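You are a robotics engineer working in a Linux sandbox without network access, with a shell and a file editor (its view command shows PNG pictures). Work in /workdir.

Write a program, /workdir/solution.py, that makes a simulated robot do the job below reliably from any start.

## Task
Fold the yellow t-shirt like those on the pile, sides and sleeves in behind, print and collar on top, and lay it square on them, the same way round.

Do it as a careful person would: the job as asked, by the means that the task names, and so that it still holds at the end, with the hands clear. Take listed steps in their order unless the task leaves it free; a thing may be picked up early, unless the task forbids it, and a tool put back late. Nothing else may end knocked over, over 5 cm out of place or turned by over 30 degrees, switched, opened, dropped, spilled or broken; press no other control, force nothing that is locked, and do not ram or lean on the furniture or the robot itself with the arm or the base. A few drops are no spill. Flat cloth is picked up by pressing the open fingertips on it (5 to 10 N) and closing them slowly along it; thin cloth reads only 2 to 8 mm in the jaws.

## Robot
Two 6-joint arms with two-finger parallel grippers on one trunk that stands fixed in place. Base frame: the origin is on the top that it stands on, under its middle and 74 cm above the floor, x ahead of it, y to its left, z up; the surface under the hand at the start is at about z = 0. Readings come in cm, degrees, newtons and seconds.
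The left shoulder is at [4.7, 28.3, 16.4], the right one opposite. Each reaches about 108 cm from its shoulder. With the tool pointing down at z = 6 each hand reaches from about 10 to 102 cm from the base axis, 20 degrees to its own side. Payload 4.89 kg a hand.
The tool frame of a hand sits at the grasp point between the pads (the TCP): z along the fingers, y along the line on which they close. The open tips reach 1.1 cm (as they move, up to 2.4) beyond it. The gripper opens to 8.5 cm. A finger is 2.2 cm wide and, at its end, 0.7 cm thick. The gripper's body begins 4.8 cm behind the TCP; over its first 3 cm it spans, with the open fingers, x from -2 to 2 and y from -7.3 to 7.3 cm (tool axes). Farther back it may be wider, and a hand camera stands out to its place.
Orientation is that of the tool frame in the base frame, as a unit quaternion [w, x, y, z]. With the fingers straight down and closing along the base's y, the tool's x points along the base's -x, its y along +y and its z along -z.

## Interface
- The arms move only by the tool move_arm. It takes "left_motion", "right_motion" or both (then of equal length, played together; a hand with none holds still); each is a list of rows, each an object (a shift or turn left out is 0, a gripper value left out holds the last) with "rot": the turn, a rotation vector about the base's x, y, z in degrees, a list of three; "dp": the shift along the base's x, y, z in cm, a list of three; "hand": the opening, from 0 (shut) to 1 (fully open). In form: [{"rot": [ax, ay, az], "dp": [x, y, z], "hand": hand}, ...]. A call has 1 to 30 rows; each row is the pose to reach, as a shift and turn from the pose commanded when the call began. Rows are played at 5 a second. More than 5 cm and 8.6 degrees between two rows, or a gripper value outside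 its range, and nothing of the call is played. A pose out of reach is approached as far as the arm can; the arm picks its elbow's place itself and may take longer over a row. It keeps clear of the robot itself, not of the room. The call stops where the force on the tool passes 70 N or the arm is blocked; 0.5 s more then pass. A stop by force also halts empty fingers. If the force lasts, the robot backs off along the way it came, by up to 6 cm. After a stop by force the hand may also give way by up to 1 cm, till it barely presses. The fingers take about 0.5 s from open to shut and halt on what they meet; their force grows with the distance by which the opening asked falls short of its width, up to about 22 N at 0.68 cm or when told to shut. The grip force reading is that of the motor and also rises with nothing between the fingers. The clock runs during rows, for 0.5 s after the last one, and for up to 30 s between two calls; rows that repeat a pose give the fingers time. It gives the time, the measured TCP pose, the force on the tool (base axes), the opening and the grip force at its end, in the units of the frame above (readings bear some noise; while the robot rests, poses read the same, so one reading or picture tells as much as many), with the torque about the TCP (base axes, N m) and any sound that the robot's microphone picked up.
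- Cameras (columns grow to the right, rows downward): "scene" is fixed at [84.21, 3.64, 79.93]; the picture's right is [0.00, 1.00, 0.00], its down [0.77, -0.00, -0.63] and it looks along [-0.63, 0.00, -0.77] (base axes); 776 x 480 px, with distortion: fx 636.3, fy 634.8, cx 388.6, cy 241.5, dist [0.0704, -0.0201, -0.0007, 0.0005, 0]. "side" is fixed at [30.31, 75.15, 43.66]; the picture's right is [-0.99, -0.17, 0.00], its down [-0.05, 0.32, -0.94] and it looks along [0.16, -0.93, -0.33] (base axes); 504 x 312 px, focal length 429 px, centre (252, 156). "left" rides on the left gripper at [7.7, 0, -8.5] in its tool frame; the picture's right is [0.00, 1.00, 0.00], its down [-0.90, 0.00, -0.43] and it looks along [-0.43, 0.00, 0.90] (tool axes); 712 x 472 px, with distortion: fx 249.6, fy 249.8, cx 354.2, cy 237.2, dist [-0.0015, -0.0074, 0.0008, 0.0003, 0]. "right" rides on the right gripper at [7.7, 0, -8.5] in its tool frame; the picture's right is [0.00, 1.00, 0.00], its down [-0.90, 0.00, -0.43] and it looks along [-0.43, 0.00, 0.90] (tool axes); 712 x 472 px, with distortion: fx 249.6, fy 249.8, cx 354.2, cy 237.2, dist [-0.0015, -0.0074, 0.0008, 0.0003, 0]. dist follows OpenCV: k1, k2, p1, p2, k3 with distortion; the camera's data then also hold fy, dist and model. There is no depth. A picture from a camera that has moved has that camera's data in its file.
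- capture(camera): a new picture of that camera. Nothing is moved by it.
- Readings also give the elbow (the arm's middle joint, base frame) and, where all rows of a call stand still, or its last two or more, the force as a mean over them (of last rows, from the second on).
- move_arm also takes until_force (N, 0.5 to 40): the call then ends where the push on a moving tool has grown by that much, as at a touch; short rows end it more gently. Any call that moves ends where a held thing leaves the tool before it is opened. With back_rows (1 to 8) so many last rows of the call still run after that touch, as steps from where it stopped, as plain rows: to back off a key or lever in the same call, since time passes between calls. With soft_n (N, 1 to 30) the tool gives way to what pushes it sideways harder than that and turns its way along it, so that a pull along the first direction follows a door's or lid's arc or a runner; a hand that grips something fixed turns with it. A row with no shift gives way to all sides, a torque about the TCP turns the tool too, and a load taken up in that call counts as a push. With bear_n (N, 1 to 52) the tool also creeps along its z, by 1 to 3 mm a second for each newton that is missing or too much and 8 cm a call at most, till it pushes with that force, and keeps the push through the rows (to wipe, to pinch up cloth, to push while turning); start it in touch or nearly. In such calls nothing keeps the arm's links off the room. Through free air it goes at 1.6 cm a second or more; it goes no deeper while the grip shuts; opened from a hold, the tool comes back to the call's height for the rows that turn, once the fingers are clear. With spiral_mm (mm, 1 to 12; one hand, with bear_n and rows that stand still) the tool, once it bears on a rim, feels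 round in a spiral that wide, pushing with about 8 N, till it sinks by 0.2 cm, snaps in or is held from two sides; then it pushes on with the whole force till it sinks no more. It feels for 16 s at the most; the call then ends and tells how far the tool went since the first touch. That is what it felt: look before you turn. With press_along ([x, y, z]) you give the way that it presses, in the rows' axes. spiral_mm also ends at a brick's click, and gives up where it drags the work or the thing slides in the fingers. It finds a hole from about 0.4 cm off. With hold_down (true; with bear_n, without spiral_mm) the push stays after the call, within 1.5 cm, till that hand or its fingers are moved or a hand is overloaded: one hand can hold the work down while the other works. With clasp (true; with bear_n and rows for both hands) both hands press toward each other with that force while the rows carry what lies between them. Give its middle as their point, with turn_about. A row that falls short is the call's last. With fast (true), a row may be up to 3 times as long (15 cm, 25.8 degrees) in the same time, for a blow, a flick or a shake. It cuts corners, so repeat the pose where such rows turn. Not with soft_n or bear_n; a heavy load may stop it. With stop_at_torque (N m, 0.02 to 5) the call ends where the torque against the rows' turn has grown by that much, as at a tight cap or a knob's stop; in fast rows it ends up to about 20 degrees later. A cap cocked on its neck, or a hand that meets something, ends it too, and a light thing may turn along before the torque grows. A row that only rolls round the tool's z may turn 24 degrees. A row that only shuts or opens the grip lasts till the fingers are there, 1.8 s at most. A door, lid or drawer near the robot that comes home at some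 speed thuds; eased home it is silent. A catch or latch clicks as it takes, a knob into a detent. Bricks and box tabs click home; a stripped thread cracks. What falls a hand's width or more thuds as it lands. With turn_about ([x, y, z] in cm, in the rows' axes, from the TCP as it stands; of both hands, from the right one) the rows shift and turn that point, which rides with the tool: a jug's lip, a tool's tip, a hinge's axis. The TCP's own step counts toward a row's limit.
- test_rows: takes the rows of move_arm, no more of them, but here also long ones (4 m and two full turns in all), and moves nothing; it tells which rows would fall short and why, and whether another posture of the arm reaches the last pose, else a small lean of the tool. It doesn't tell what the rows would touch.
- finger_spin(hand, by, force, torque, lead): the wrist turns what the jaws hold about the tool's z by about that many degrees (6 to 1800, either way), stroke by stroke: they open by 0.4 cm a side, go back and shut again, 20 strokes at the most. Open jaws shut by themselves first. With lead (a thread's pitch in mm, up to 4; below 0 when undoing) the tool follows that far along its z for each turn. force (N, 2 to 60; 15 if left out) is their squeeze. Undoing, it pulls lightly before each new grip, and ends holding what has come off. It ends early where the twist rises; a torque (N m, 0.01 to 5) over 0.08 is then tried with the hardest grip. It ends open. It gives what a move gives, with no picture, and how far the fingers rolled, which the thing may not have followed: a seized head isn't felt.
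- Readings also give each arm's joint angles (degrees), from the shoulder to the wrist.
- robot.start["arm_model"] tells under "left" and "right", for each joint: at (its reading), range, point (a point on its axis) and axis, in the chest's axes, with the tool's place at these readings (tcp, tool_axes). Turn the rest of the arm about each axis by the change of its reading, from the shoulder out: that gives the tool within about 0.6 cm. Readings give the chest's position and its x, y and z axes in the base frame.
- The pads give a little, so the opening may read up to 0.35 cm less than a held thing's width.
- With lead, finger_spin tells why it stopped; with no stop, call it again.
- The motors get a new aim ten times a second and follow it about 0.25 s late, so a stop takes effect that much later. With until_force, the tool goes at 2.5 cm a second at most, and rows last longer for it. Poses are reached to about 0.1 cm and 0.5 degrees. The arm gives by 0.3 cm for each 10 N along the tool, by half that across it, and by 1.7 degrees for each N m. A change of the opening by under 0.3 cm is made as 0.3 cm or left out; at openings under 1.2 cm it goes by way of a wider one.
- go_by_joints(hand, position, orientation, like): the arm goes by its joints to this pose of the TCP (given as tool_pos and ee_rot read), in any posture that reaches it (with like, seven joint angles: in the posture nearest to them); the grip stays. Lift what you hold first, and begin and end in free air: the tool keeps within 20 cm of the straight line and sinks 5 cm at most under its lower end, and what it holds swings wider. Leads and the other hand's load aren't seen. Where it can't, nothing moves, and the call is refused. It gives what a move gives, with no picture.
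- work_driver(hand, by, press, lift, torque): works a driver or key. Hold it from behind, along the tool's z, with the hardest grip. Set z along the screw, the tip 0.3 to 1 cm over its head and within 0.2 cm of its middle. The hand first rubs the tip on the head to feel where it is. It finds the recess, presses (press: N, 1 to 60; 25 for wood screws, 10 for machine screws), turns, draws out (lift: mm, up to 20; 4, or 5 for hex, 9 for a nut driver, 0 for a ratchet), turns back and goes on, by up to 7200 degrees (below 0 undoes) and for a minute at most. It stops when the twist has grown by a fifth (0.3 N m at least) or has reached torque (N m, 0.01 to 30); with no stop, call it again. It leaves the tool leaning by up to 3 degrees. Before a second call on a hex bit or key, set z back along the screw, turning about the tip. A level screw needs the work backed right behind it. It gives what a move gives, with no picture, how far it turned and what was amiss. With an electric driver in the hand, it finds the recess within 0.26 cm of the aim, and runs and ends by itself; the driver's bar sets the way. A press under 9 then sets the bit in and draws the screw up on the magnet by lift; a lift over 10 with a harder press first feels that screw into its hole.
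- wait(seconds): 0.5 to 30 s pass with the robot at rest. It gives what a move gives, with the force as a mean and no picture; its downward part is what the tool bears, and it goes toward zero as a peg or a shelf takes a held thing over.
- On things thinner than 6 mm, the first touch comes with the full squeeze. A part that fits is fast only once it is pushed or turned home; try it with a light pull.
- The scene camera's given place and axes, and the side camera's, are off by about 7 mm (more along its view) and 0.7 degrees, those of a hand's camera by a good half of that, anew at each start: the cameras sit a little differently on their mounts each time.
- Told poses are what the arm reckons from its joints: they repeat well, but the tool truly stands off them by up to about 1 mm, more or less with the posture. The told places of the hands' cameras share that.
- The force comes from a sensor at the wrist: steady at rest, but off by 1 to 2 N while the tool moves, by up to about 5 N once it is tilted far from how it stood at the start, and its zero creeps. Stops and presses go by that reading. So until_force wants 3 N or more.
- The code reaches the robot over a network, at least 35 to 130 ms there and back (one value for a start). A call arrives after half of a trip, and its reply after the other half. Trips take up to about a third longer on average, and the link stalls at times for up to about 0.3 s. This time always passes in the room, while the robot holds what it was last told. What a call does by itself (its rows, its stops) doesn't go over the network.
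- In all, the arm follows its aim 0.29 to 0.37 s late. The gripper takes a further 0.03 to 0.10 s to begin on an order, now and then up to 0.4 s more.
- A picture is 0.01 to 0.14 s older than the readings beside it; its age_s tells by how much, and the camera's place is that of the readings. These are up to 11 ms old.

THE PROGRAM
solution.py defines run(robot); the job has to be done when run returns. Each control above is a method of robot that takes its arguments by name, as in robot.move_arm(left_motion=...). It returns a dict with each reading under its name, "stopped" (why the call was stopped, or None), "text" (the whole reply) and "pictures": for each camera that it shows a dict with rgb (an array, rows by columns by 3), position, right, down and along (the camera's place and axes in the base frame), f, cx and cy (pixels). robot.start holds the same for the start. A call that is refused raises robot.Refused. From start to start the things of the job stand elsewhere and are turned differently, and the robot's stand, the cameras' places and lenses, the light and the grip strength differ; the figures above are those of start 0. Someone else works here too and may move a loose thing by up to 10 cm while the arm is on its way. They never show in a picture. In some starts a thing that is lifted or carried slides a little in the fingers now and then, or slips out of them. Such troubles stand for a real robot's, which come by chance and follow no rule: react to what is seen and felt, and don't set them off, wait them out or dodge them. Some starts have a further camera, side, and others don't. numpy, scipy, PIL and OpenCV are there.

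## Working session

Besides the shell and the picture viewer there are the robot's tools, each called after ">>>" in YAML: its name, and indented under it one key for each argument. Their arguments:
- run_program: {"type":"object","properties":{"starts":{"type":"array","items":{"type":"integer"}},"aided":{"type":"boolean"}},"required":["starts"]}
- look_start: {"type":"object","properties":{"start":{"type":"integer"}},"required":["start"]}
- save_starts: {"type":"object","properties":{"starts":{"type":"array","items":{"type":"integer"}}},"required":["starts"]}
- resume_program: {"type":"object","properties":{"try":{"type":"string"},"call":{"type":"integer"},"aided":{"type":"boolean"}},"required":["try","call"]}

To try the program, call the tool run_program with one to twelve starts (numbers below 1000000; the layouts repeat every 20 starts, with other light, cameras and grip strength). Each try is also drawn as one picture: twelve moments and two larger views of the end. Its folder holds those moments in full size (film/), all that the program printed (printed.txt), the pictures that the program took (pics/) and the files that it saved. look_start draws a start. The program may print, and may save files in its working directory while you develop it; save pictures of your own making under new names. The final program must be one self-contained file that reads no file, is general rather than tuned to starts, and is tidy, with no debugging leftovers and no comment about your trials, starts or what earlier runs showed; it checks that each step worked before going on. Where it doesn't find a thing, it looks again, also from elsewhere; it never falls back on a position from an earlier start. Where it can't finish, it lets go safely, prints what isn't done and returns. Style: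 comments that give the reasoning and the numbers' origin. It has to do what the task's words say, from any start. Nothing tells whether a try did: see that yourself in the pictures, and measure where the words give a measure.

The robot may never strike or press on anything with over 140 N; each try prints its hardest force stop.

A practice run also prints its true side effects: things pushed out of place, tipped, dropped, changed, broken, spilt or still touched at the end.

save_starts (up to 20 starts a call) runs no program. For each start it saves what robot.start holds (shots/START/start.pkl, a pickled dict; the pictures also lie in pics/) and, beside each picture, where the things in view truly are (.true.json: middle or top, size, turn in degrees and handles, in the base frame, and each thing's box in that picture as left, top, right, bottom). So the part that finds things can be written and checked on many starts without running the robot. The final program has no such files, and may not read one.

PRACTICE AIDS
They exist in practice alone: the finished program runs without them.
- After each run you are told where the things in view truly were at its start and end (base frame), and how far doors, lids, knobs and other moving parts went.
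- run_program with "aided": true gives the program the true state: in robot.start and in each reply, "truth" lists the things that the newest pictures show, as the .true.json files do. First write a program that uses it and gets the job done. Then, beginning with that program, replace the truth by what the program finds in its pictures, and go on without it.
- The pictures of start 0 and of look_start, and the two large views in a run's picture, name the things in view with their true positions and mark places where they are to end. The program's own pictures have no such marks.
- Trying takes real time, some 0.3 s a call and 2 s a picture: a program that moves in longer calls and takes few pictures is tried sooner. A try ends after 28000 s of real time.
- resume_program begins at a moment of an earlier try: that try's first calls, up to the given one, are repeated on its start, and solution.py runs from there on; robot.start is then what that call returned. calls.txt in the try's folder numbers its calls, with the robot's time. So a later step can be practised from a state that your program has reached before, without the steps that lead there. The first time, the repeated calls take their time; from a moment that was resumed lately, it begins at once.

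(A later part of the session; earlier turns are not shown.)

View /workdir/pics/m.png

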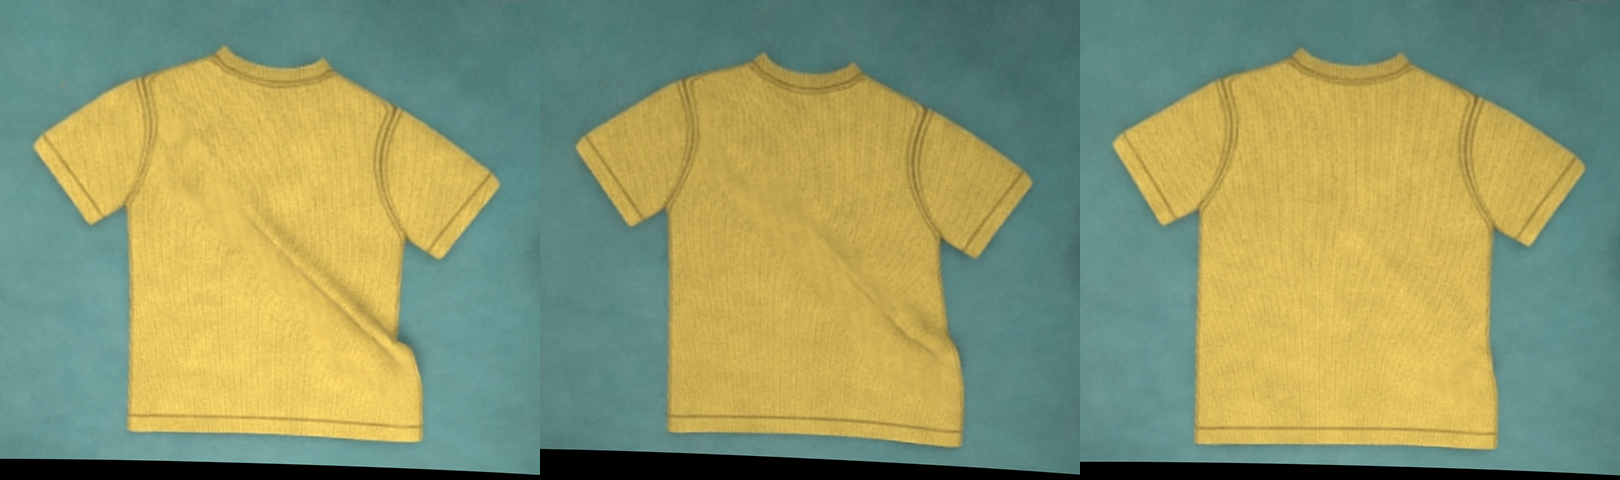

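```bash
cd /workdir; wc -l dev/core.py dev/see.py dev/job.py; cat dev/job.py
```

```text
  409 dev/core.py
  407 dev/see.py
  517 dev/job.py
 1333 total


# ---------------------------------------------------------------- plans for the hands

def bite(edge, inward, yaw, inset, tilt=0.):
    """The open and the shut pose of a pinch at an edge.

    The inner finger stays where it lands, and the outer one scoops the edge up to it from
    0.8 cm outside. A tilt keeps the inner finger above a thick bundle. Open tips fall short
    of shut ones, by 1.3 cm at the full opening.
    """
    opening = min(8.4, (inset + 0.8) / cosd(tilt))
    short = 1.3 * (opening / JAWS) ** 3
    wide = pose(edge + inward * (opening / 2 * cosd(tilt) - 0.8 + short * sind(tilt)),
                (opening / 2 + 0.7) * sind(tilt) - short * cosd(tilt), yaw, inward * tilt, opening)
    shut = pose(edge + inward * ((opening - 0.25) * cosd(tilt) - 0.8), 0.95 * sind(tilt), yaw, inward * tilt)
    return wide, shut


def withdrawal(p, back, upright):
    """Opens a leaning hand about its lower finger, and swings that out from under the cloth.

    A finger that got into a sleeve or the hem sheds it only when the hand turns upright.
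    """
    across = unit(p[YAW] + 90)
    tilt, out = abs(p[LEAN] @ across), -np.sign(p[LEAN] @ across) * across
    opened = altered(p, rise=0.45 * 2.9 * sind(tilt), opening=2.9)
    shift = out * back * sind(tilt + 20)
    clear = altered(opened, shift, back * cosd(tilt + 20), lean=p[LEAN] + 2.2 * shift)      # the wrist stays put
    raised = altered(clear, out, 2., lean=clear[LEAN] + (-across * (clear[LEAN] @ across) if upright else 2.2 * out))
    return np.array([p + (opened - p) / 3, p + (opened - p) * 2 / 3, opened, opened, (opened + clear) / 2, clear,
                     raised, raised, altered(raised, z=max(HOVER, raised[Z] + 3))])


class Plan:
    """A pinch for each hand, the legs of the way that follows it, and the letting go.

    thickness is the least that the jaws read with all layers in them, step the length of a row.
    """

    def __init__(self, bites, legs, thickness=0.15, step=4., back=4., upright=True):
        self.bites, self.legs = bites, legs
        self.thickness, self.step, self.back, self.upright = thickness, step, back, upright

    def ways(self):
        return {hand: np.vstack([self.bites[hand], *(leg[hand] for leg in self.legs),
                                 withdrawal(self.legs[-1][hand][-1], self.back, self.upright)[-4:]]) for hand in HANDS}

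    def room(self, arms):
        return arms.room({hand: np.vstack([way[:1], way[1:-4:3], way[-5:]]) for hand, way in self.ways().items()})

    def finish(self, arms):
        """Works out what was left open while places were compared."""


def side_plan(shirt, side, fold):
    """One hand takes the sleeve's end and the other the hem's corner over the fold line.

    The arcs are flatter than the cloth is long, so that they don't pull on the body. The hands
    end leaning the way they came, which lays the pinched edges flat, and away from each other.
    """
    sleeve, hem = HANDS if side > 0 else HANDS[::-1]
    slant = 31       # of the sleeve, whose end has its middle near (7.8, 22.5)
    cuff = shirt.moved(7.8, side * 22.5, side * slant)
    bites = {sleeve: bite(cuff.origin, -side * cuff.v, cuff.yaw, 2.9),
             hem: bite(shirt(HEM + 2.5, side * BODY), -side * shirt.v, shirt.yaw, 2.7)}
    way = {}
    for hand, loop, arch in ((sleeve, 1.8, 0.5), (hem, 1.0, 0.9)):      # loop is the cloth that the bend takes
        u, v = shirt.local(bites[hand][1]) * [1, side]
        radius = v - fold - loop / 2
        way[hand] = []
        for t in np.linspace(0, 1, 15)[1:]:
            yaw = shirt.yaw + (hand == sleeve) * side * slant * (1 - 2 * t)
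            lean = t * (40 * side * unit(yaw + 90) - (hand == sleeve) * 15 * shirt.u)
            way[hand].append(pose(shirt(u, side * (v - radius * (1 - cosd(180 * t)))),
                                  0.2 + arch * (radius + 1) * sind(180 * t) + 1.3 * t, yaw, lean))
    return Plan(bites, [way])


SPREAD = 7.      # hands side by side pinch this far from the middle: near the corners, yet 3 cm apart


def half_plan(strip, length):
    """Both hands take the hem to just short of the shoulders, so that it won't show from the front."""
    hem = strip.moved(-length / 2)
    bites = {hand: bite(hem(0, SIDE[hand] * SPREAD), hem.u, hem.yaw - SIDE[hand] * 90, 3.) for hand in HANDS}
    way = {}
    for hand, (_, shut) in bites.items():
        u, v = hem.local(shut)
        radius = (32.2 - u) / 2      # 38 cm, less the 3 in the fingers and what the thick bend takes
        way[hand] = [pose(hem(u + radius * (1 - cosd(180 * t)), v), 0.2 + 0.8 * radius * sind(180 * t) + 2 * t,
                          shut[YAW], -30 * t * hem.u) for t in np.linspace(0, 1, 23)[1:]]
    return Plan(bites, [way])


def flip_plan(bundle, length):
    """Lifts the bundle by its shoulders till it hangs, and lays it down the other way.

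    The pinch takes in the hem as well, which lies about 17 cm from the fold, so that no layer
    can fall out. It goes no deeper, since half of what it takes of the hem is lost to the front.
    """
    inset = np.clip(length - 13.7, 5.6, 6.8)
    fold = bundle.moved(length / 2, turn=180)      # where the folded edge will lie
    bites = {hand: bite(fold(-0.6, SIDE[hand] * SPREAD), fold.u, fold.yaw - SIDE[hand] * 90, inset, 25)
             for hand in HANDS}
    hang = length + 0.6 - 0.75 * inset
    lift, across, lay = {}, {}, {}
    for hand, (_, shut) in bites.items():
        lift[hand] = [pose(shut[:2] + 0.6 * hang * (1 - cosd(a)) * fold.u, shut[Z] + (hang + 3 - shut[Z]) * sind(a),
                           shut[YAW], shut[LEAN] * (1 - a / 90)) for a in np.linspace(0, 90, 11)[1:]]
        # Touching down 2 cm early and dragging that far draws the lower end straight.
        lay[hand] = [pose(fold((hang + 2) * sind(a) - 2, SIDE[hand] * SPREAD), 1.2 + (hang - 1.7) * cosd(a),
                          shut[YAW], -40 * a / 90 * fold.u) for a in np.linspace(0, 90, 17)]
        across[hand] = [altered(lay[hand][0], z=hang + 3)]
    return Plan(bites, [lift, across, lay], thickness=0.4, step=3., back=4.5)


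# How a hand holds an edge of the bundle: its lean inward, its roll along that edge, and
# its twist (with 180 the camera is on the other side). About 40 degrees inward keeps the
# edge flattest; the others are for piles that leave no room for that.
Hold = namedtuple('Hold', 'inward roll twist')
HOLDS = [Hold(*values) for values in itertools.product((50, 40, 30, 20, 10), range(-40, 41, 8), (0, 180))]


def awkwardness(hold):
    return (40 - hold.inward) ** 2 + hold.roll ** 2 + hold.twist / 10


class Edges:
    """Two opposite edges by which a bundle is carried: with no turn its sides, else its ends."""

    def __init__(self, bundle, turn):
        self.turn, self.span = turn, bundle.length if turn else bundle.width
        # A pinch at the collar goes deeper than the others, to take in the hem as well.
        self.inset = {hand: 5.8 if SIDE[hand] * turn < 0 else 4. for hand in HANDS}
        # Held by its sides, the bundle sags at both ends. A hold ahead of its middle keeps the collar
        # up, and running in toward the collar as it comes down keeps the fold from tucking under.
        self.ahead, self.run_in, self.drop = (0., 0., 0.8) if turn else (1.2, 2.2, 1.2)

    def bite(self, frame, hand, hold):
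        """The hand pinches with the roll that it needs at the pile: rolling later would skew the bundle."""
        at = frame.moved(self.ahead, turn=self.turn)
        return [rolled(p, hold.roll) for p in bite(at(0, SIDE[hand] * self.span / 2), -SIDE[hand] * at.v,
                                                   at.yaw + hold.twist, self.inset[hand], 35)]

    def holding(self, frame, z, hand, hold, out=0.):
        at = frame.moved(self.ahead, turn=self.turn)
        return rolled(pose(at(0, SIDE[hand] * (self.span / 2 - self.inset[hand] + 0.2 + out)), z,
                           at.yaw + hold.twist, -SIDE[hand] * hold.inward * at.v), hold.roll)

    def laying(self, frame, top, hand, hold):
        """Over the pile and down on it. The hands part by 0.9 cm each, which draws the bundle smooth."""
        return [self.holding(frame.moved(-self.run_in), top + 7, hand, hold),
                self.holding(frame, top + self.drop, hand, hold, 0.9)]


Grip = namedtuple('Grip', 'edges left right')


class CarryPlan(Plan):
    """Both hands take the bundle by opposite edges, and carry it level onto the pile.

    On the way, the bundle's state is its x, y, z and yaw, and the two leans of each hand.
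    """

    def __init__(self, frame, pile, grip):
        self.edges, self.holds = grip.edges, {'left': grip.left, 'right': grip.right}
        goal = frame.toward(pile.frame, 1)
        self.ends = [np.r_[frame.origin, pile.top + 7, frame.yaw, 40, grip.left.roll, 40, grip.right.roll],
                     np.r_[goal(-self.edges.run_in, 0), pile.top + 7, goal.yaw, grip.left[:2], grip.right[:2]]]
        bites = {hand: self.edges.bite(frame, hand, hold) for hand, hold in self.holds.items()}
        lay = {hand: self.edges.laying(goal, pile.top, hand, hold)[1:] for hand, hold in self.holds.items()}
        super().__init__(bites, [self.poses(self.ends[:1]), self.along(self.ends), lay],
                         thickness=0.3, step=2.5, upright=False)

    def poses(self, states):
        return {hand: np.array([self.edges.holding(Frame(state, state[YAW]), state[Z], hand,
                                                   Hold(*state[k:k + 2], self.holds[hand].twist)) for state in states])
                for hand, k in zip(HANDS, (4, 6))}

    def along(self, stops):
        """The poses on the way through these states, a row apart."""
        def between(a, b):
            return np.linspace(a, b, 2 + int(max(np.linalg.norm((b - a)[:3]) / 4.5, abs(b - a)[3:].max() / 7)))[1:]

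        return self.poses(np.vstack([between(a, b) for a, b in zip(stops, stops[1:])]))

    def room(self, arms):
        """At the pinch only, since the grip suits the pile and many ways lead there; but all turn the wrists."""
        ways = self.ways()
        return min(arms.room({hand: way[:3] for hand, way in ways.items()}),
                   *(arms.arm[hand].spin_room(arms.arm[hand].posture(way)[4]) for hand, way in ways.items()))

    def finish(self, arms):
        def nearby(state):
            state = state + arms.dice.normal(0, [8, 8, 3, 15, 8, 12, 8, 12]) * arms.dice.random()
            state[Z] = np.clip(state[Z], self.ends[0][Z], 25)
            state[4:] = np.clip(state[4:], [10, -40] * 2, [55, 40] * 2)
            return state

        # The bundle keeps 7 cm from the robot, or as far as the pile does.
        ends = self.poses(self.ends)
        load = 7 + min(0, arms.room(ends, 7) - min(arms.room(ends), ENOUGH))
        stops = find_way(*self.ends, nearby, lambda *leg: arms.room(self.along(leg), load), arms.dice)
        self.legs[1] = self.along(stops)


def drag_ways(cloth, goal, mirror, stretch=0.):
    """Two open hands press on opposite corners of the body, which keeps all of it flat.

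    With some stretch, each hand also goes that far outward, along and across the shirt.
    """
    stops = [(cloth.frame.toward(goal, share), stretch * share) for share in np.linspace(0, 1, 9)]
    z = -1. if min(cloth.sides) == BODY else -0.5      # fully open tips end 1.3 higher
    return {hand: np.array([pose(at((10 + out) * SIDE[hand] * mirror - 1, SIDE[hand] * (side - 5.5 + out)), z,
                                 at.yaw - 45 * mirror, opening=JAWS) for at, out in stops])
            for hand, side in zip(HANDS, cloth.sides)}


def spin_ways(bundle, goal, turn, base, aside):
    """The open right hand presses on a bundle's middle, and turns as far to either side of straight ahead."""
    yaw = heading(bundle.origin - base[:2]) - turn / 2
    ends = pose(bundle.origin, -0.4, yaw, opening=JAWS), pose(goal.origin, -0.4, yaw + turn, opening=JAWS)
    return {'left': np.tile(aside, (9, 1)), 'right': np.linspace(*ends, 9)}


# ---------------------------------------------------------------- touching the cloth

class Hands:
    """Presses on the cloth, slides it, pinches it and takes it along a plan."""

    def __init__(self, arms, eyes):
        self.arms, self.eyes = arms, eyes

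    def nearest(self, ways):
        return int(np.argmin(sum(np.linalg.norm((np.atleast_2d(way) - self.arms.now(hand))[:, :3], axis=1)
                                 for hand, way in ways.items())))

    def go(self, ways, step=4., **options):
        """A move with nothing to keep hold of: cloth that parts from the fingers is no reason to end it."""
        for _ in range(4):
            try:
                return self.arms.move(ways, step, **options)
            except Slip:
                ways = {hand: np.atleast_2d(way)[self.nearest(ways):] for hand, way in ways.items()}
        raise Trouble('the hands are caught in the cloth')

    def press(self, poses, force):
        """Brings the open fingertips down till they bear on the cloth. Gives the options that keep that up."""
        arms = self.arms
        self.go({hand: altered(p, rise=0.7) for hand, p in poses.items()}, 2.)
        # The force reads up to a few newtons in free air, most of all with the hand tilted.
        idle = {hand: arms.push(hand) for hand in poses}
        bearing = {'bear_n': force + float(np.clip(max(idle.values()), 0, 3)), 'press_along': [0, 0, -1]}
        if any(p[LEAN].any() for p in poses.values()):
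            # A leaning finger curls at about 4 N, so here the depth is set, and not the force.
            self.go({hand: [altered(p, rise=-0.55)] * 2 for hand, p in poses.items()})
            return bearing
        for _ in range(4):
            self.go({hand: [p] * 4 for hand, p in poses.items()}, **bearing)
            if min(arms.push(hand) - idle[hand] for hand in poses) > 3:
                return bearing
            poses = {hand: altered(p, z=arms.now(hand)[Z] - 0.1) for hand, p in poses.items()}
        raise Trouble("the fingers don't get down to the cloth")

    def slide(self, cloth, ways):
        """The fingers hold cloth better than the table does, so it goes along with them."""
        over = {hand: altered(way[0], z=max(way[0, Z], 5)) for hand, way in ways.items()}
        if not self.arms.travel(over) or self.eyes.moved_away(cloth):
            return False
        ways = {hand: way for hand, way in ways.items() if way[0, Z] < HOVER}
        bearing = self.press({hand: way[0] for hand, way in ways.items()}, 6 if len(ways) == 2 else 8)
        for part in (slice(1, 5), slice(5, None)):
            self.go({hand: [altered(p, z=self.arms.now(hand)[Z]) for p in way[part]] for hand, way in ways.items()},
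                    2., **bearing)
        self.go({hand: altered(self.arms.now(hand), z=HOVER) for hand in ways})
        return True

    def pinch(self, plan):
        """Tells whether both hands have the cloth."""
        bearing = self.press({hand: wide for hand, (wide, _) in plan.bites.items()}, 7)
        shares = np.minimum(np.arange(1, 11) / 8, 1)[:, None]      # slowly, and two more rows for the jaws' lag
        self.go({hand: altered(wide, z=self.arms.now(hand)[Z]) + shares * (shut - wide)
                 for hand, (wide, shut) in plan.bites.items()}, **bearing)
        return min(self.arms.width(hand) for hand in HANDS) >= plan.thickness

    def let_go(self, plan):
        self.go({hand: withdrawal(self.arms.now(hand), plan.back, plan.upright) for hand in HANDS}, 2.5)

    def put_back(self, plan, gone):
        """Retraces the legs gone so far, draws out what the pinch has gathered, and lets go."""
        self.go({hand: [p for leg in gone for p in leg[hand]][::-1]
                 + [altered(shut, rise=1), altered(shut, unit(heading(wide - shut)), 0.6)]
                 for hand, (wide, shut) in plan.bites.items()}, plan.step)
        self.let_go(plan)

    def handle(self, plan, target=None):
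        """Plays a plan from over its pinch. Tells whether the cloth got to its end; if not, it is put back.

        target is what it is to be laid on, which has to be in its place before the last leg.
        """
        gone = []
        if not self.pinch(plan):
            self.put_back(plan, gone)
            return False
        for leg in plan.legs:
            last = leg is plan.legs[-1]
            if last and target and self.eyes.moved_away(target):
                self.put_back(plan, gone)
                return False
            try:
                self.arms.move(leg, plan.step)
            except Trouble as trouble:
                k = self.nearest(leg)
                if not (last and isinstance(trouble, Slip) and k >= 0.6 * (len(leg['left']) - 1)):
                    self.put_back(plan, gone + [{hand: leg[hand][:k] for hand in HANDS}])
                    return False
                self.go({hand: leg[hand][k:] for hand in HANDS}, plan.step)      # this late it falls into place
            gone.append(leg)
        self.let_go(plan)
        return True

    def retreat(self):
        """Opens the hands where they are, and lifts them clear."""
        for hand in HANDS:
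            opened = altered(self.arms.now(hand), opening=max(3., self.arms.asked[hand]))
            try:
                self.go({hand: [opened] * 3 + [altered(opened, z=max(opened[Z], 18))]})
            except (Trouble, self.arms.robot.Refused) as trouble:
                print(f"The {hand} hand couldn't be lifted clear: {trouble}")


# ---------------------------------------------------------------- the job

FRONT = np.array([40., 0.])      # where both hands have the most room
# Places for the cloth's middle that both hands may reach, and turns to try there.
PLACES = [Frame((x, y), turn) for x in range(21, 61, 3) for y in range(-21, 40, 3) for turn in range(-80, 81, 8)]


class Job:
    def __init__(self, robot):
        self.arms = Arms(robot)
        self.eyes = Eyes(self.arms)
        self.hands = Hands(self.arms, self.eyes)
        self.to_do = ['folding the left side in', 'folding the right side in', 'folding it in half',
                      'turning it over', 'laying it on the pile']

    def slides(self, cloth, goal):
        """The ways to slide the cloth to a goal."""
        if cloth.length > BUNDLE.longest:
            # Cloth that is pushed may buckle, so the diagonal that lies more along the way comes first.
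            first = 1 if np.prod(cloth.frame.local(goal.origin)) > 0 else -1
            return (drag_ways(cloth, goal, mirror) for mirror in (first, -first))
        short = wrap(goal.yaw - cloth.frame.yaw)
        turns = [short, short - 360 * np.sign(short)][:1 + (abs(short) > 90)]
        base = self.arms.arm['right'].base
        return (spin_ways(cloth.frame, goal, turn, base, aside) for turn in turns for aside in ASIDE)

    def place_for(self, cloth, plans, yaw, enough):
        """The nearest place with room for all these plans, to which the cloth can be slid; and the ways there."""
        frame, rim = cloth.frame, cloth.rim[0, ::2].T
        squeezed = min(self.eyes.floor_room(frame(*rim)) - 0.5, 1.5)      # it may start close to something

        def slide_to(goal):
            return roomiest(self.slides(cloth, goal), lambda ways, _: self.arms.room(ways), 1.)

        def rooms(goal):
            yield self.eyes.floor_room(goal(*rim)) - SAFETY
            for plan in plans:
                yield plan(goal).room(self.arms)
            # Pressed down as it is, the cloth goes exactly with the hands: a slide needs no room to spare.
            if min(self.eyes.floor_room(frame.toward(goal, t)(*rim)) for t in np.linspace(0, 1, 9)) < squeezed \
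                    or slide_to(goal)[1] < 0.3:
                yield -np.inf

        def room(goal, most):
            least = np.inf
            for least in itertools.accumulate(rooms(goal), min):
                if least <= most:
                    break
            return least

        places = sorted(PLACES, key=lambda place: np.hypot(np.linalg.norm(place.origin - frame.origin), place.yaw / 4))
        goal, most = roomiest((place.moved(turn=frame.yaw if yaw is None else yaw) for place in places), room, enough)
        return (goal, slide_to(goal)[0]) if most > 0.3 else None

    def step(self, frame, look, plans_for, yaw=None, target=None):
        """Looks at the cloth, makes room if need be and plays the next plan, till that has worked.

        plans_for gives the next plan and those that follow it, each as a function of the cloth's
        frame. One place for all of them saves sliding. The cloth is given back as it lay before.
        """
        need, slid = 0.2, False
        for _ in range(7):
            cloth = look(frame)
            frame, plans = cloth.frame, plans_for(cloth, need)[:1 if slid else None]
            rooms = [plan(frame).room(self.arms) for plan in plans]
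            if min(rooms) < need:
                place = self.place_for(cloth, plans, yaw, max(ENOUGH, need + 1))
                if not place and rooms[0] < need:
                    place = len(plans) > 1 and self.place_for(cloth, plans[:1], yaw, max(ENOUGH, need + 1))
                    if not place:
                        raise Trouble('there is no room for the arms')
                if place:
                    if self.hands.slide(cloth, place[1]):
                        frame, slid = place[0], True
                    continue
            plan = plans[0](frame)
            plan.finish(self.arms)
            over = {hand: altered(wide, rise=5) for hand, (wide, _) in plan.bites.items()}
            if not (self.arms.travel(over) and self.arms.allowed(plan.ways())):
                need = max(need, self.arms.room(plan.ways())) + 0.5
            elif not self.eyes.moved_away(cloth) and self.hands.handle(plan, target and target()):
                self.to_do.pop(0)
                return cloth
        raise Trouble("the hands don't get a hold of the cloth")

    def grip(self, bundle, need):
        """The least awkward grip that leaves room to lay a bundle on the pile."""
        arms, pile = self.arms, self.arms.pile

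        def ending(edges, hand, hold):
            over, laid = edges.laying(pile.frame, pile.top, hand, hold)
            return np.vstack([over, laid, withdrawal(laid, 4., False)[-4:]])

        def usable(hand, way):
            # The wrist turns on the way from in front of the robot, where the bundle is picked up.
            spin = arms.arm[hand].posture(np.linspace(altered(way[0], FRONT - pile.frame.origin), way[0], 9))[4]
            return min(arms.room({hand: way}), arms.arm[hand].spin_room(spin)) > need

        def grips():
            for edges in (Edges(bundle, turn) for turn in (0, -90, 90)):
                ways = {(hand, hold): ending(edges, hand, hold) for hand in HANDS for hold in HOLDS}
                holds = [[hold for hold in HOLDS if usable(hand, ways[hand, hold])] for hand in HANDS]
                for left, right in sorted(itertools.product(*holds), key=lambda pair: sum(map(awkwardness, pair))):
                    yield Grip(edges, left, right), {'left': ways['left', left], 'right': ways['right', right]}

        best, most = roomiest(grips(), lambda option, _: arms.room(option[1]), need + 0.2)
        if most < 0:
            raise Trouble('there is no room for both hands at the pile')
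        return best[0]

    def flat_shirt(self, frame):
        """Looks at the spread shirt. A pleat, as a slide may leave one, is drawn out by the corners."""
        shirt = self.eyes.see_shirt(frame)
        for mirror in (1, -1, 1, -1):
            ways = drag_ways(shirt, shirt.frame, mirror, 1.3)
            if shirt.amiss > 0.08 and self.arms.room(ways) > 0:      # the errors of seeing give 0.04 at most
                self.hands.slide(shirt, ways)
                shirt = self.eyes.see_shirt(shirt.frame)
        if shirt.amiss > 0.2:
            raise Trouble("the shirt doesn't lie flat")
        return shirt

    def fold(self, frame):
        """Gives the frame where the bundle should lie."""
        eyes, pile = self.eyes, self.arms.pile
        fold = pile.width / 2 + 0.35      # the pile's rounded sides read that much narrower than they are
        plans = [lambda at: side_plan(at, 1, fold), lambda at: side_plan(at, -1, fold),
                 lambda at: half_plan(at, Shirt.length)]
        shirt = self.step(frame, self.flat_shirt, lambda *_: plans)
        shirt = self.step(shirt.frame, lambda at: eyes.see_shirt(at, fold), lambda *_: plans[1:])
        strip = self.step(shirt.frame, lambda at: eyes.see_box(at, STRIP, pile),
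                          lambda strip, _: [lambda at: half_plan(at, strip.length)])
        return strip.frame.moved(strip.length / 4)

    def turn_over(self, frame):
        """The bundle is spun first, so that it ends the same way round as the pile."""
        pile = self.arms.pile

        def plans_for(bundle, _):
            grip = self.grip(bundle, 0.)
            return [lambda at: flip_plan(at, bundle.length), lambda at: CarryPlan(at.moved(turn=180), pile, grip)]

        bundle = self.step(frame, lambda at: self.eyes.see_box(at, BUNDLE, pile), plans_for, yaw=pile.frame.yaw + 180)
        return bundle.frame.moved(turn=180)

    def lay_on_pile(self, frame):
        arms = self.arms

        def look(at):
            arms.pile = self.eyes.see_box(arms.pile.frame, PILE)
            return self.eyes.see_box(at, TURNED, arms.pile)

        def plans_for(bundle, need):
            grip = self.grip(bundle, need)
            return [lambda at: CarryPlan(at, arms.pile, grip)]

        self.step(frame, look, plans_for, target=lambda: arms.pile)

    def faults(self):
        """What is amiss with the shirt on the pile, by the task's measures."""
        pile = self.arms.pile
        top = self.eyes.see_box(pile.frame, PILE._replace(name='shirt on the pile', top=pile.top + LAYER))
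        growth = np.array([top.length - pile.length, top.width - pile.width])
        checks = {"it doesn't lie square on the pile": abs(wrap(top.frame.yaw - pile.frame.yaw)) > 10
                  or np.max(abs(pile.frame.local(top.frame.origin)) + abs(growth) / 2) > 2.5,
                  "it isn't the size of those on the pile": abs(growth).max() > 2.5,
                  'a part of it sticks out': top.stray > 1.5}
        return [fault for fault, found in checks.items() if found]

    def do(self):
        self.arms.wall = find_wall([TopView(picture, 0.) for picture in self.eyes.pictures[1:]])
        frame = self.eyes.calibrate(self.eyes.find_shirt())
        self.arms.pile = self.eyes.find_pile(Shirt(frame))
        self.lay_on_pile(self.turn_over(self.fold(frame)))
        return self.faults()


def run(robot):
    job = Job(robot)
    try:
        faults = job.do()
        print('The shirt lies folded on the pile' + (', but ' + ' and '.join(faults) if faults else '') + '.')
    except (Trouble, robot.Refused) as trouble:
        job.hands.retreat()
        print(f'Stopped: {trouble}. Not done: {", ".join(job.to_do) or "a neat fold"}.')
```

```bash
cd /workdir; cat dev/see.py
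```

```text
# ---------------------------------------------------------------- reading the pictures

def pixels(picture, points):
    """Column and row of points in a picture; far outside it for those it can't show."""
    d = points - np.array(picture['position'])
    depth = np.maximum(d @ np.array(picture['along']), 1e-6)
    x, y = d @ np.array(picture['right']) / depth, d @ np.array(picture['down']) / depth
    r2 = x * x + y * y
    seen = r2 < 3.2      # beyond the picture's corners the lens formula folds back
    r2 = np.where(seen, r2, 0)
    k1, k2, p1, p2, k3 = picture.get('dist', [0] * 5)
    grow = 1 + k1 * r2 + k2 * r2 ** 2 + k3 * r2 ** 3
    column = picture['f'] * (x * grow + 2 * p1 * x * y + p2 * (r2 + 2 * x * x)) + picture['cx']
    row = picture.get('fy', picture['f']) * (y * grow + p1 * (r2 + 2 * y * y) + 2 * p2 * x * y) + picture['cy']
    return np.where(seen, column, -99).astype('f4'), np.where(seen, row, -99).astype('f4')


def colour_gains(picture):
    """Takes out a camera's colour cast. Of the large things in a picture, the table has the least red."""
    rgb = cv2.blur(picture['rgb'], (9, 9))[::4, ::4].reshape(-1, 3).astype('f4')
    shares = rgb / (rgb.sum(1, keepdims=True) + 1)
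    shares = shares[(rgb.sum(1) > 170) & (shares[:, 2] - shares[:, 1] < 0.06)]      # no shadows, no blue
    table = np.median(shares[shares[:, 0] < np.percentile(shares[:, 0], 3) + 0.03], axis=0)
    return np.clip([0.25, 0.383, 0.367] / table, 0.75, 1.3)      # its shares, as a mean over many cameras


class TopView:
    """A picture laid onto a level plane, as a grid of yellow cloth and of teal table.

    Colours are taken as shares of the brightness, so that shadows don't count. What is
    neither (an arm, the print, anything outside the picture) counts for nothing. By
    default the grid covers all that the hands reach.
    """

    def __init__(self, picture, z=0.3, centre=(30, 0), reach=80, cell=0.8):
        self.cell, self.z, self.eye = cell, z, np.array(picture['position'])
        steps = np.arange(-reach, reach, cell)
        self.xy = np.dstack(np.meshgrid(centre[0] + steps, centre[1] + steps, indexing='ij'))
        places = pixels(picture, np.dstack([self.xy, np.full(self.xy.shape[:2], z)]))
        rgb = cv2.remap(cv2.GaussianBlur(picture['rgb'], (0, 0), 0.8), *places, cv2.INTER_LINEAR).astype('f4')
        self.lit = rgb.sum(2) > 110
        balanced = rgb * picture['gains']
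        r, g, b = (balanced / (balanced.sum(2, keepdims=True) + 1)).transpose(2, 0, 1)
        # In glare the yellow burns out to white, while the table still lacks red.
        burnt = rgb[..., :2].min(2) > 240
        self.cloth = self.lit & (r - b > 0.09) & (g - b > 0.11) & (abs(g - r + 0.07) < 0.12) | burnt
        # g + b - 2r is 0.18 or more on the table (less in glare), 0.11 at most on the grey-green wall.
        least = np.interp(rgb[..., 1], [190, 245], [0.145, 0.05])
        self.table = self.lit & ~burnt & (g + b - 2 * r > least) & (b - r > least / 5) & (b - g < 0.06)
        # b - g is -0.14 or less on plain yellow, and near or over 0 on the flowers.
        self.printed = self.lit & ~burnt & (b - g > -0.08)
        self.vote = self.cloth.astype('f4') - self.table

    def sample(self, grid, xy):
        return ndimage.map_coordinates(grid, ((xy - self.xy[0, 0]) / self.cell).T, order=1)

    def erase(self, cloth, margin):
        """Leaves out another piece of cloth, which is seen at its own height."""
        eye = self.eye[:2]
        seen = eye + (cloth.frame(*cloth.rim[0].T) - eye) * (self.eye[2] - self.z) / (self.eye[2] - cloth.top)
        shape = np.zeros(self.cloth.shape, 'u1')
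        cv2.fillPoly(shape, [np.int32((seen - self.xy[0, 0])[:, ::-1] / self.cell + 0.5)], 1)
        if shape.any():
            self.cloth &= ndimage.distance_transform_edt(shape == 0) * self.cell > margin

    def patches(self):
        """The patches of cloth of a hand's size or more, with their prints filled in."""
        solid = ndimage.binary_fill_holes(ndimage.binary_closing(self.cloth, iterations=2))
        labels, count = ndimage.label(ndimage.binary_opening(solid, iterations=2))
        areas = np.bincount(labels.ravel()) * self.cell ** 2
        return [labels == k for k in range(1, count + 1) if areas[k] > 60]

    def on_table(self, patch):
        """The share of a patch's rim that is seen to border on the table."""
        ring = ndimage.binary_dilation(patch, iterations=5) & ~ndimage.binary_dilation(patch, iterations=3)
        return self.table[ring].sum() / max(ring.sum(), 1)


def rim_of(corners):
    """Points 1 cm apart round a polygon that runs anticlockwise, and their outward directions."""
    points = np.vstack([np.linspace(a, b, int(np.linalg.norm(b - a)) or 1, endpoint=False)
                        for a, b in zip(corners, np.roll(corners, -1, 0))])
    along = np.roll(points, -1, 0) - np.roll(points, 1, 0)
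    return np.array([points, along[:, ::-1] * [1, -1] / np.linalg.norm(along, axis=1)[:, None]])


# The left half of the flat shirt's outline (u from its middle, v): hem, armpit, the
# sleeve's two corners, shoulder, collar. Measured in the hand pictures.
HEM, BODY = -20., 15.05
HALF_SHIRT = np.array([[HEM, BODY], [3.4, 15.1], [1.6, 18.8], [10.3, 24.0], [16.2, 12.7], [19.5, 5.0], [18.5, 2.0]])
SHIRT = np.vstack([HALF_SHIRT * [1, -1], HALF_SHIRT[::-1]])


class Shirt:
    """The spread shirt, as it is or with its left side folded in along v = fold.

    amiss is the share of its rim where the cloth is seen not to lie.
    """

    length, top, amiss = -2 * HEM, 0.3, 0.

    def __init__(self, frame, fold=None):
        self.frame, self.sides = frame, (fold or BODY, BODY)
        self.rim = self.cut_edges = rim_of(SHIRT)
        if fold:
            # Where the fold really lies varies, so only the other edges tell the shirt's place.
            self.cut_edges = self.rim[:, self.rim[0, :, 1] < fold - 2]
            over = self.rim[0, :, 1] > fold
            self.rim[0, over, 1], self.rim[1, over] = fold + 0.3, (0, 1)


def contrast(view, votes, frame, rim, width):
    """At each point of a rim: 1 with cloth inside and table outside, 0 where it isn't seen."""
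    points, outward = rim
    inside, outside = (view.sample(votes, frame(*(points + s * width * outward).T)) for s in (-1, 1))
    return (inside - outside) / 2


def fit_rim(views, frame, rim, blurs, stretch=0.):
    """Shifts and turns a rim till it lies on the cloth's edge, from coarse to fine.

    Gives its frame and its scale, which is free to change only with some stretch.
    """
    scale = 1.
    for blur in blurs:
        votes = [cv2.GaussianBlur(view.vote, (0, 0), blur / view.cell) for view in views]

        def placed(x):
            return frame.moved(x[0], x[1], 3 * x[2]), scale + stretch * x[3]

        def misfit(x):
            at, size = placed(x)
            return -sum(contrast(view, v, at, (size * rim[0], rim[1]), blur).sum() for view, v in zip(views, votes))

        frame, scale = placed(minimize(misfit, np.zeros(4), method='Nelder-Mead', options={
            'initial_simplex': blur * np.eye(5, 4, -1), 'xatol': 0.02, 'fatol': 0.02}).x)
    return frame, scale


def agreement(views, frame, rim, slack):
    """The shares of a rim that the views confirm, and that they deny."""
    points, outward = rim
    confirmed = np.any([contrast(view, view.vote, frame, rim, slack) > 0.9 for view in views], axis=0)
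    denied = np.any([(view.sample(view.vote, frame(*(points - slack * outward).T)) < -0.9)
                     | (view.sample(view.vote, frame(*(points + slack * outward).T)) > 0.9)
                     for view in views], axis=0)
    return confirmed.mean(), (denied & ~confirmed).mean()


def search_shirt(views):
    """The place and turn at which the flat shirt's shape covers most cloth and least table."""
    votes = np.clip(sum(view.vote for view in views), -1, 1)
    cell = views[0].cell
    half = int(32 / cell)
    best = (-np.inf, None)
    for yaw in range(-180, 180, 6):
        shape = np.zeros((2 * half + 1, 2 * half + 1), 'f4')
        cv2.fillPoly(shape, [np.int32(Frame((0, 0), yaw)(*SHIRT.T)[:, ::-1] / cell + half + 0.5)], 1)
        score = cv2.filter2D(votes, -1, shape, borderType=cv2.BORDER_CONSTANT)
        at = np.unravel_index(score.argmax(), score.shape)
        if score[at] > best[0]:
            best = (score[at], Frame(views[0].xy[at], yaw))
    return best[1]


def find_wall(views):
    """The wall stands at the table's far edge: the line ahead with table before it and none behind."""
    table = np.any([ndimage.binary_opening(view.table, iterations=2) for view in views], axis=0)
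    if not table.any():
        raise Trouble("the table isn't in sight")
    labels, _ = ndimage.label(table | np.any([view.cloth for view in views], axis=0))
    table &= labels == np.bincount(labels[table]).argmax()
    other = np.any([view.lit & ~view.table & ~view.cloth for view in views], axis=0) & ~table
    edge = views[0].xy[table & ndimage.binary_dilation(other, iterations=2)]
    best = (0, None)
    for angle in range(-60, 61):
        distance = np.percentile(views[0].xy[table] @ unit(angle), 99.8)
        support = np.sum(abs(edge @ unit(angle) - distance + 0.5) < 1.5) / distance ** 2
        if distance > 30 and support > best[0]:
            best = (support, (unit(angle), distance))
    return best[1]


class Box:
    """The rectangle of folded cloth: a strip, a bundle or the pile. Its frame lies in its middle."""

    def __init__(self, view, patch, yaw):
        # Four times the direction of an edge is the same for all four sides.
        soft = cv2.GaussianBlur(patch.astype('f4'), (0, 0), 0.8 / view.cell)
        slope = np.gradient(soft, axis=0) + 1j * np.gradient(soft, axis=1)
        turn = np.degrees(np.angle(np.sum(slope ** 4 * np.exp(-4j * np.radians(yaw))))) / 4
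        frame = Frame(view.xy[patch].mean(0), yaw + turn)
        points = frame.local(view.xy[patch])
        low, high = np.zeros(2), np.zeros(2)
        for axis in (0, 1):
            # Each side lies at the median of the ends of the middle slices.
            cuts = np.linspace(*np.percentile(points[:, 1 - axis], [12, 88]), 12)
            slices = [points[abs(points[:, 1 - axis] - cut) < 0.4, axis] for cut in cuts]
            low[axis], high[axis] = np.median([(s.min(), s.max()) for s in slices if len(s)], axis=0)
        self.frame, self.top = frame.moved(*(low + high) / 2), view.z
        self.length, self.width = high - low
        beyond = np.maximum(low - points, points - high).max(1)
        self.stray = np.sort(beyond)[-int(0.5 / view.cell ** 2)]      # the outermost half cm2 is noise
        self.fill = np.sum(beyond <= 0) * view.cell ** 2 / (self.length * self.width)
        self.in_sight = view.on_table(patch)
        inner = ndimage.binary_erosion(patch, iterations=5)
        self.flowers = view.xy[ndimage.binary_opening(view.printed & inner, iterations=2)]
        self.face_up = len(self.flowers) * view.cell ** 2 > 5      # they cover 11 to 20 cm2

    def face_collar(self):
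        """Turns the pile's frame to its collar: its row of flowers runs across, 3 cm below the middle."""
        def fit(turn):
            u, v = self.frame.moved(turn=turn).local(self.flowers).T
            return v.std() - u.std() - u.mean()

        turn = max((0, 90, 180, -90), key=fit)
        self.frame = Frame(self.frame.origin, wrap(self.frame.yaw + turn))
        if turn % 180:
            self.length, self.width = self.width, self.length

    @property
    def sides(self):
        return self.width / 2, self.width / 2

    @property
    def rim(self):
        return rim_of(np.array([[1, 1], [-1, 1], [-1, -1], [1, -1]]) * [self.length / 2, self.width / 2])

    def distance(self, points):
        """How far points in space are from the box."""
        beyond = np.concatenate([abs(self.frame.local(points)) - [self.length / 2, self.width / 2],
                                 points[..., 2:] - self.top], -1)
        return np.linalg.norm(np.maximum(beyond, 0), axis=-1)


# ---------------------------------------------------------------- looking

# What folded cloth looks like: the height of its edge, its least and greatest length,
# and whether the print shows. The lengths leave 3 cm or more round the usual ones.
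Form = namedtuple('Form', 'name top shortest longest face_up')
STRIP = Form('strip', 0.7, 34, 42, False)
BUNDLE = Form('folded shirt', 1.5, 16, 24, False)
TURNED = Form('turned shirt', 2., 14.5, 23, True)
PILE = Form('pile', 4.1, 14, 26, True)
LAYER = 2.       # the thickness of a folded shirt; the pile shows two of them


class Eyes:
    """Finds the cloth, mostly with the right hand's camera, and remembers where the table is free."""

    def __init__(self, arms):
        self.arms, self.error, self.missed = arms, np.zeros(3), None
        self.pictures, self.free, self.gains = [], False, {}
        for camera in ('scene',) + HANDS:
            picture = arms.robot.start['pictures'][camera]
            self.gains[camera] = colour_gains(picture)
            self.keep(dict(picture, gains=self.gains[camera]))

    def keep(self, picture):
        self.pictures.append(picture)
        self.overview = TopView(picture)
        self.free = self.free | self.overview.table | self.overview.cloth
        self.clearance = ndimage.distance_transform_edt(ndimage.binary_closing(self.free)) * self.overview.cell
        return picture

    def floor_room(self, xy):
        """How far these places are from the pile, the table's edges and what else stands on it."""
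        return min(self.overview.sample(self.clearance, xy).min(),
                   self.arms.pile.distance(np.c_[xy, np.zeros(len(xy))]).min())

    def pictures_from(self, *cameras):
        # The arm follows its aim late, and a picture is older than the readings beside it.
        self.arms.reading = self.arms.robot.wait(seconds=0.5)
        pictures = [dict(self.arms.robot.capture(camera=camera)['pictures'][camera], gains=self.gains[camera])
                    for camera in cameras]
        for camera, picture in zip(cameras, pictures):
            if camera == 'right':
                picture['position'] = picture['position'] - self.level_axes(picture) @ self.error
        return pictures

    @staticmethod
    def level_axes(picture):
        return Rotation.from_euler('z', heading(picture['right']), degrees=True).as_matrix()

    def look_down(self, centre, yaw, height, back=0):
        """A picture from this high over a place, or this far back from it, or as near as there is room."""
        def view_poses():
            turns = (0, 30, -30, 60, -60, 90, -90, 135, -135, 180)
            for away, turn in itertools.product((back, back + 10, back + 20), turns):
                # The camera sits 7.7 beside and 10.9 behind the tips; they stay at the picture's lower edge.
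                way, lean = unit(yaw + turn), np.degrees(np.arctan2(away, height)) - 8
                right = pose(centre + (7.7 * cosd(lean) + 10.9 * sind(lean) - away) * way,
                             height - 10.9 * cosd(lean) + 7.7 * sind(lean), yaw + turn, lean * way, JAWS)
                yield from ({'left': left, 'right': right} for left in ASIDE)

        goals, _ = roomiest(view_poses(), lambda poses, _: self.arms.room(poses))
        if goals is None:
            raise Trouble('there is no room to look')
        self.arms.travel(goals)      # a picture from a little short of there does as well
        return self.keep(self.pictures_from('right')[0])

    def look_outs(self):
        """The pictures at hand first, and then new ones from over the table, place by place."""
        yield list(self.pictures)
        for centre in ((35, 0), (32, -36), (30, 30), (-5, -15), (5, -60)):
            try:
                yield [self.look_down(np.array(centre), 0, 46.), *self.pictures_from('scene')]
            except Trouble:
                continue

    def find_shirt(self):
        rim = rim_of(SHIRT)
        for pictures in self.look_outs():
            views = [TopView(picture) for picture in pictures]
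            frame, _ = fit_rim(views, search_shirt(views), rim, (2.5, 1.))
            confirmed, denied = agreement(views, frame, rim, 2.)
            if confirmed > 0.35 and denied < 0.15:
                return frame
        raise Trouble('no spread shirt is in sight')

    def see_shirt(self, frame, fold=None, turn=0):
        """The shirt that is expected here. Glare and the arms hide other parts from another place."""
        for more, back in ((0, 0), (40, 12), (-40, 12)):
            picture = self.look_down(frame.origin, frame.yaw + turn + more, 46., back)
            views = [TopView(picture, Shirt.top, frame.origin, 42, 0.25)]
            frame, _ = fit_rim(views, frame, Shirt(frame, fold).cut_edges, (5., 2.5, 1., 0.3))
            shirt = Shirt(frame, fold)
            confirmed, shirt.amiss = agreement(views, frame, shirt.rim, 1.5)
            # A side that has stayed out would be 0.3 of the rim. A spread shirt can still be smoothed.
            if confirmed > 0.55 and shirt.amiss < (0.2 if fold else 0.35):
                return shirt
        raise Trouble("the shirt doesn't lie as it should")

    def calibrate(self, frame):
        """Measures how far the right camera is off its told place, by two looks at the flat shirt.

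        Its sideways error turns with the hand, and its error in height changes the shirt's size.
        """
        origins, axes, heights = [], [], []
        for turn in (-90, 90):
            frame = self.see_shirt(frame, turn=turn).frame
            view = TopView(self.pictures[-1], Shirt.top, frame.origin, 42, 0.25)
            frame, scale = fit_rim([view], frame, rim_of(SHIRT), (0.6, 0.3), 0.04)
            scale /= 1.012      # from the right height, the cloth's edge reads this far outside the outline
            origins.append(view.eye[:2] + (frame.origin - view.eye[:2]) / scale)
            axes.append(self.level_axes(self.pictures[-1])[:2, :2])
            heights.append(view.eye[2] * (1 - 1 / scale))
        change = axes[0] - axes[1]      # the 0.05 leaves the error at 0 where the looks hardly differ
        sideways = np.linalg.solve(change.T @ change + 0.05 * np.eye(2), change.T @ (origins[0] - origins[1]))
        self.error = np.clip(np.r_[sideways, np.mean(heights)], -1.3, 1.3)
        return frame

    def see_box(self, frame, form, other=None):
        """The folded cloth that is expected here, by the clearest of up to four looks."""
        boxes = []
        for more, back in ((0, 0), (40, 12), (-40, 12), (0, 0)):
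            picture = self.look_down(frame.origin, wrap(2 * frame.yaw) / 2 + more, max(36., form.longest + 4), back)
            view = TopView(picture, form.top, frame.origin, 34, 0.2)
            if other:
                view.erase(other, 1.)
            patches = view.patches()
            if not patches:
                continue
            box = Box(view, min(patches, key=lambda p: np.linalg.norm(view.xy[p].mean(0) - frame.origin)), frame.yaw)
            if form is PILE and box.face_up:      # the shirt's own way round is known from what was done to it
                box.face_collar()
            if (form.shortest < box.length < form.longest and 13 < box.width < 23 and box.face_up == form.face_up
                    and box.fill > 0.8 and box.in_sight > 0.5):
                # Seen from the side, its thickness would add to its outline.
                if box.fill > 0.92 and box.in_sight > 0.75 and np.linalg.norm(box.frame.origin - frame.origin) < 5:
                    return box
                boxes.append(box)
                frame = box.frame
        if not boxes:
            raise Trouble(f"the {form.name} doesn't look as it should")
        return max(boxes, key=lambda box: box.fill + box.in_sight)

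    def find_pile(self, shirt):
        for pictures in self.look_outs():
            places = []
            for picture in pictures:
                view = TopView(picture, PILE.top, cell=0.5)
                view.erase(shirt, 3.)
                places += [(view.on_table(patch), view.xy[patch].mean(0)) for patch in view.patches()]
            for in_sight, place in sorted(places, key=lambda found: -found[0])[:2]:
                try:
                    if in_sight > 0.3:
                        return self.see_box(Frame(place, 0), PILE, shirt)
                except Trouble:
                    continue
        raise Trouble('no pile is in sight')

    def moved_away(self, cloth):
        """Whether the hands' cameras show bare table where the cloth should lie."""
        if self.missed and np.linalg.norm(self.missed.origin - cloth.frame.origin) < 1:
            return False      # it has been found in that very place since, so these cameras mislead here
        points, outward = cloth.rim
        inside = cloth.frame(*(points - 2 * outward).T)
        views = [TopView(picture, 0., cloth.frame.origin, 32, 0.4) for picture in self.pictures_from(*HANDS)]
        # The caps on the arms' joints have nearly the table's colour.
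        bare = [(view.sample(view.vote, inside) < -0.9) & ~self.arms.hide(inside, view.eye) for view in views]
        if np.any(bare, axis=0).mean() < 0.12:
            return False
        self.missed = cloth.frame
        return True
```

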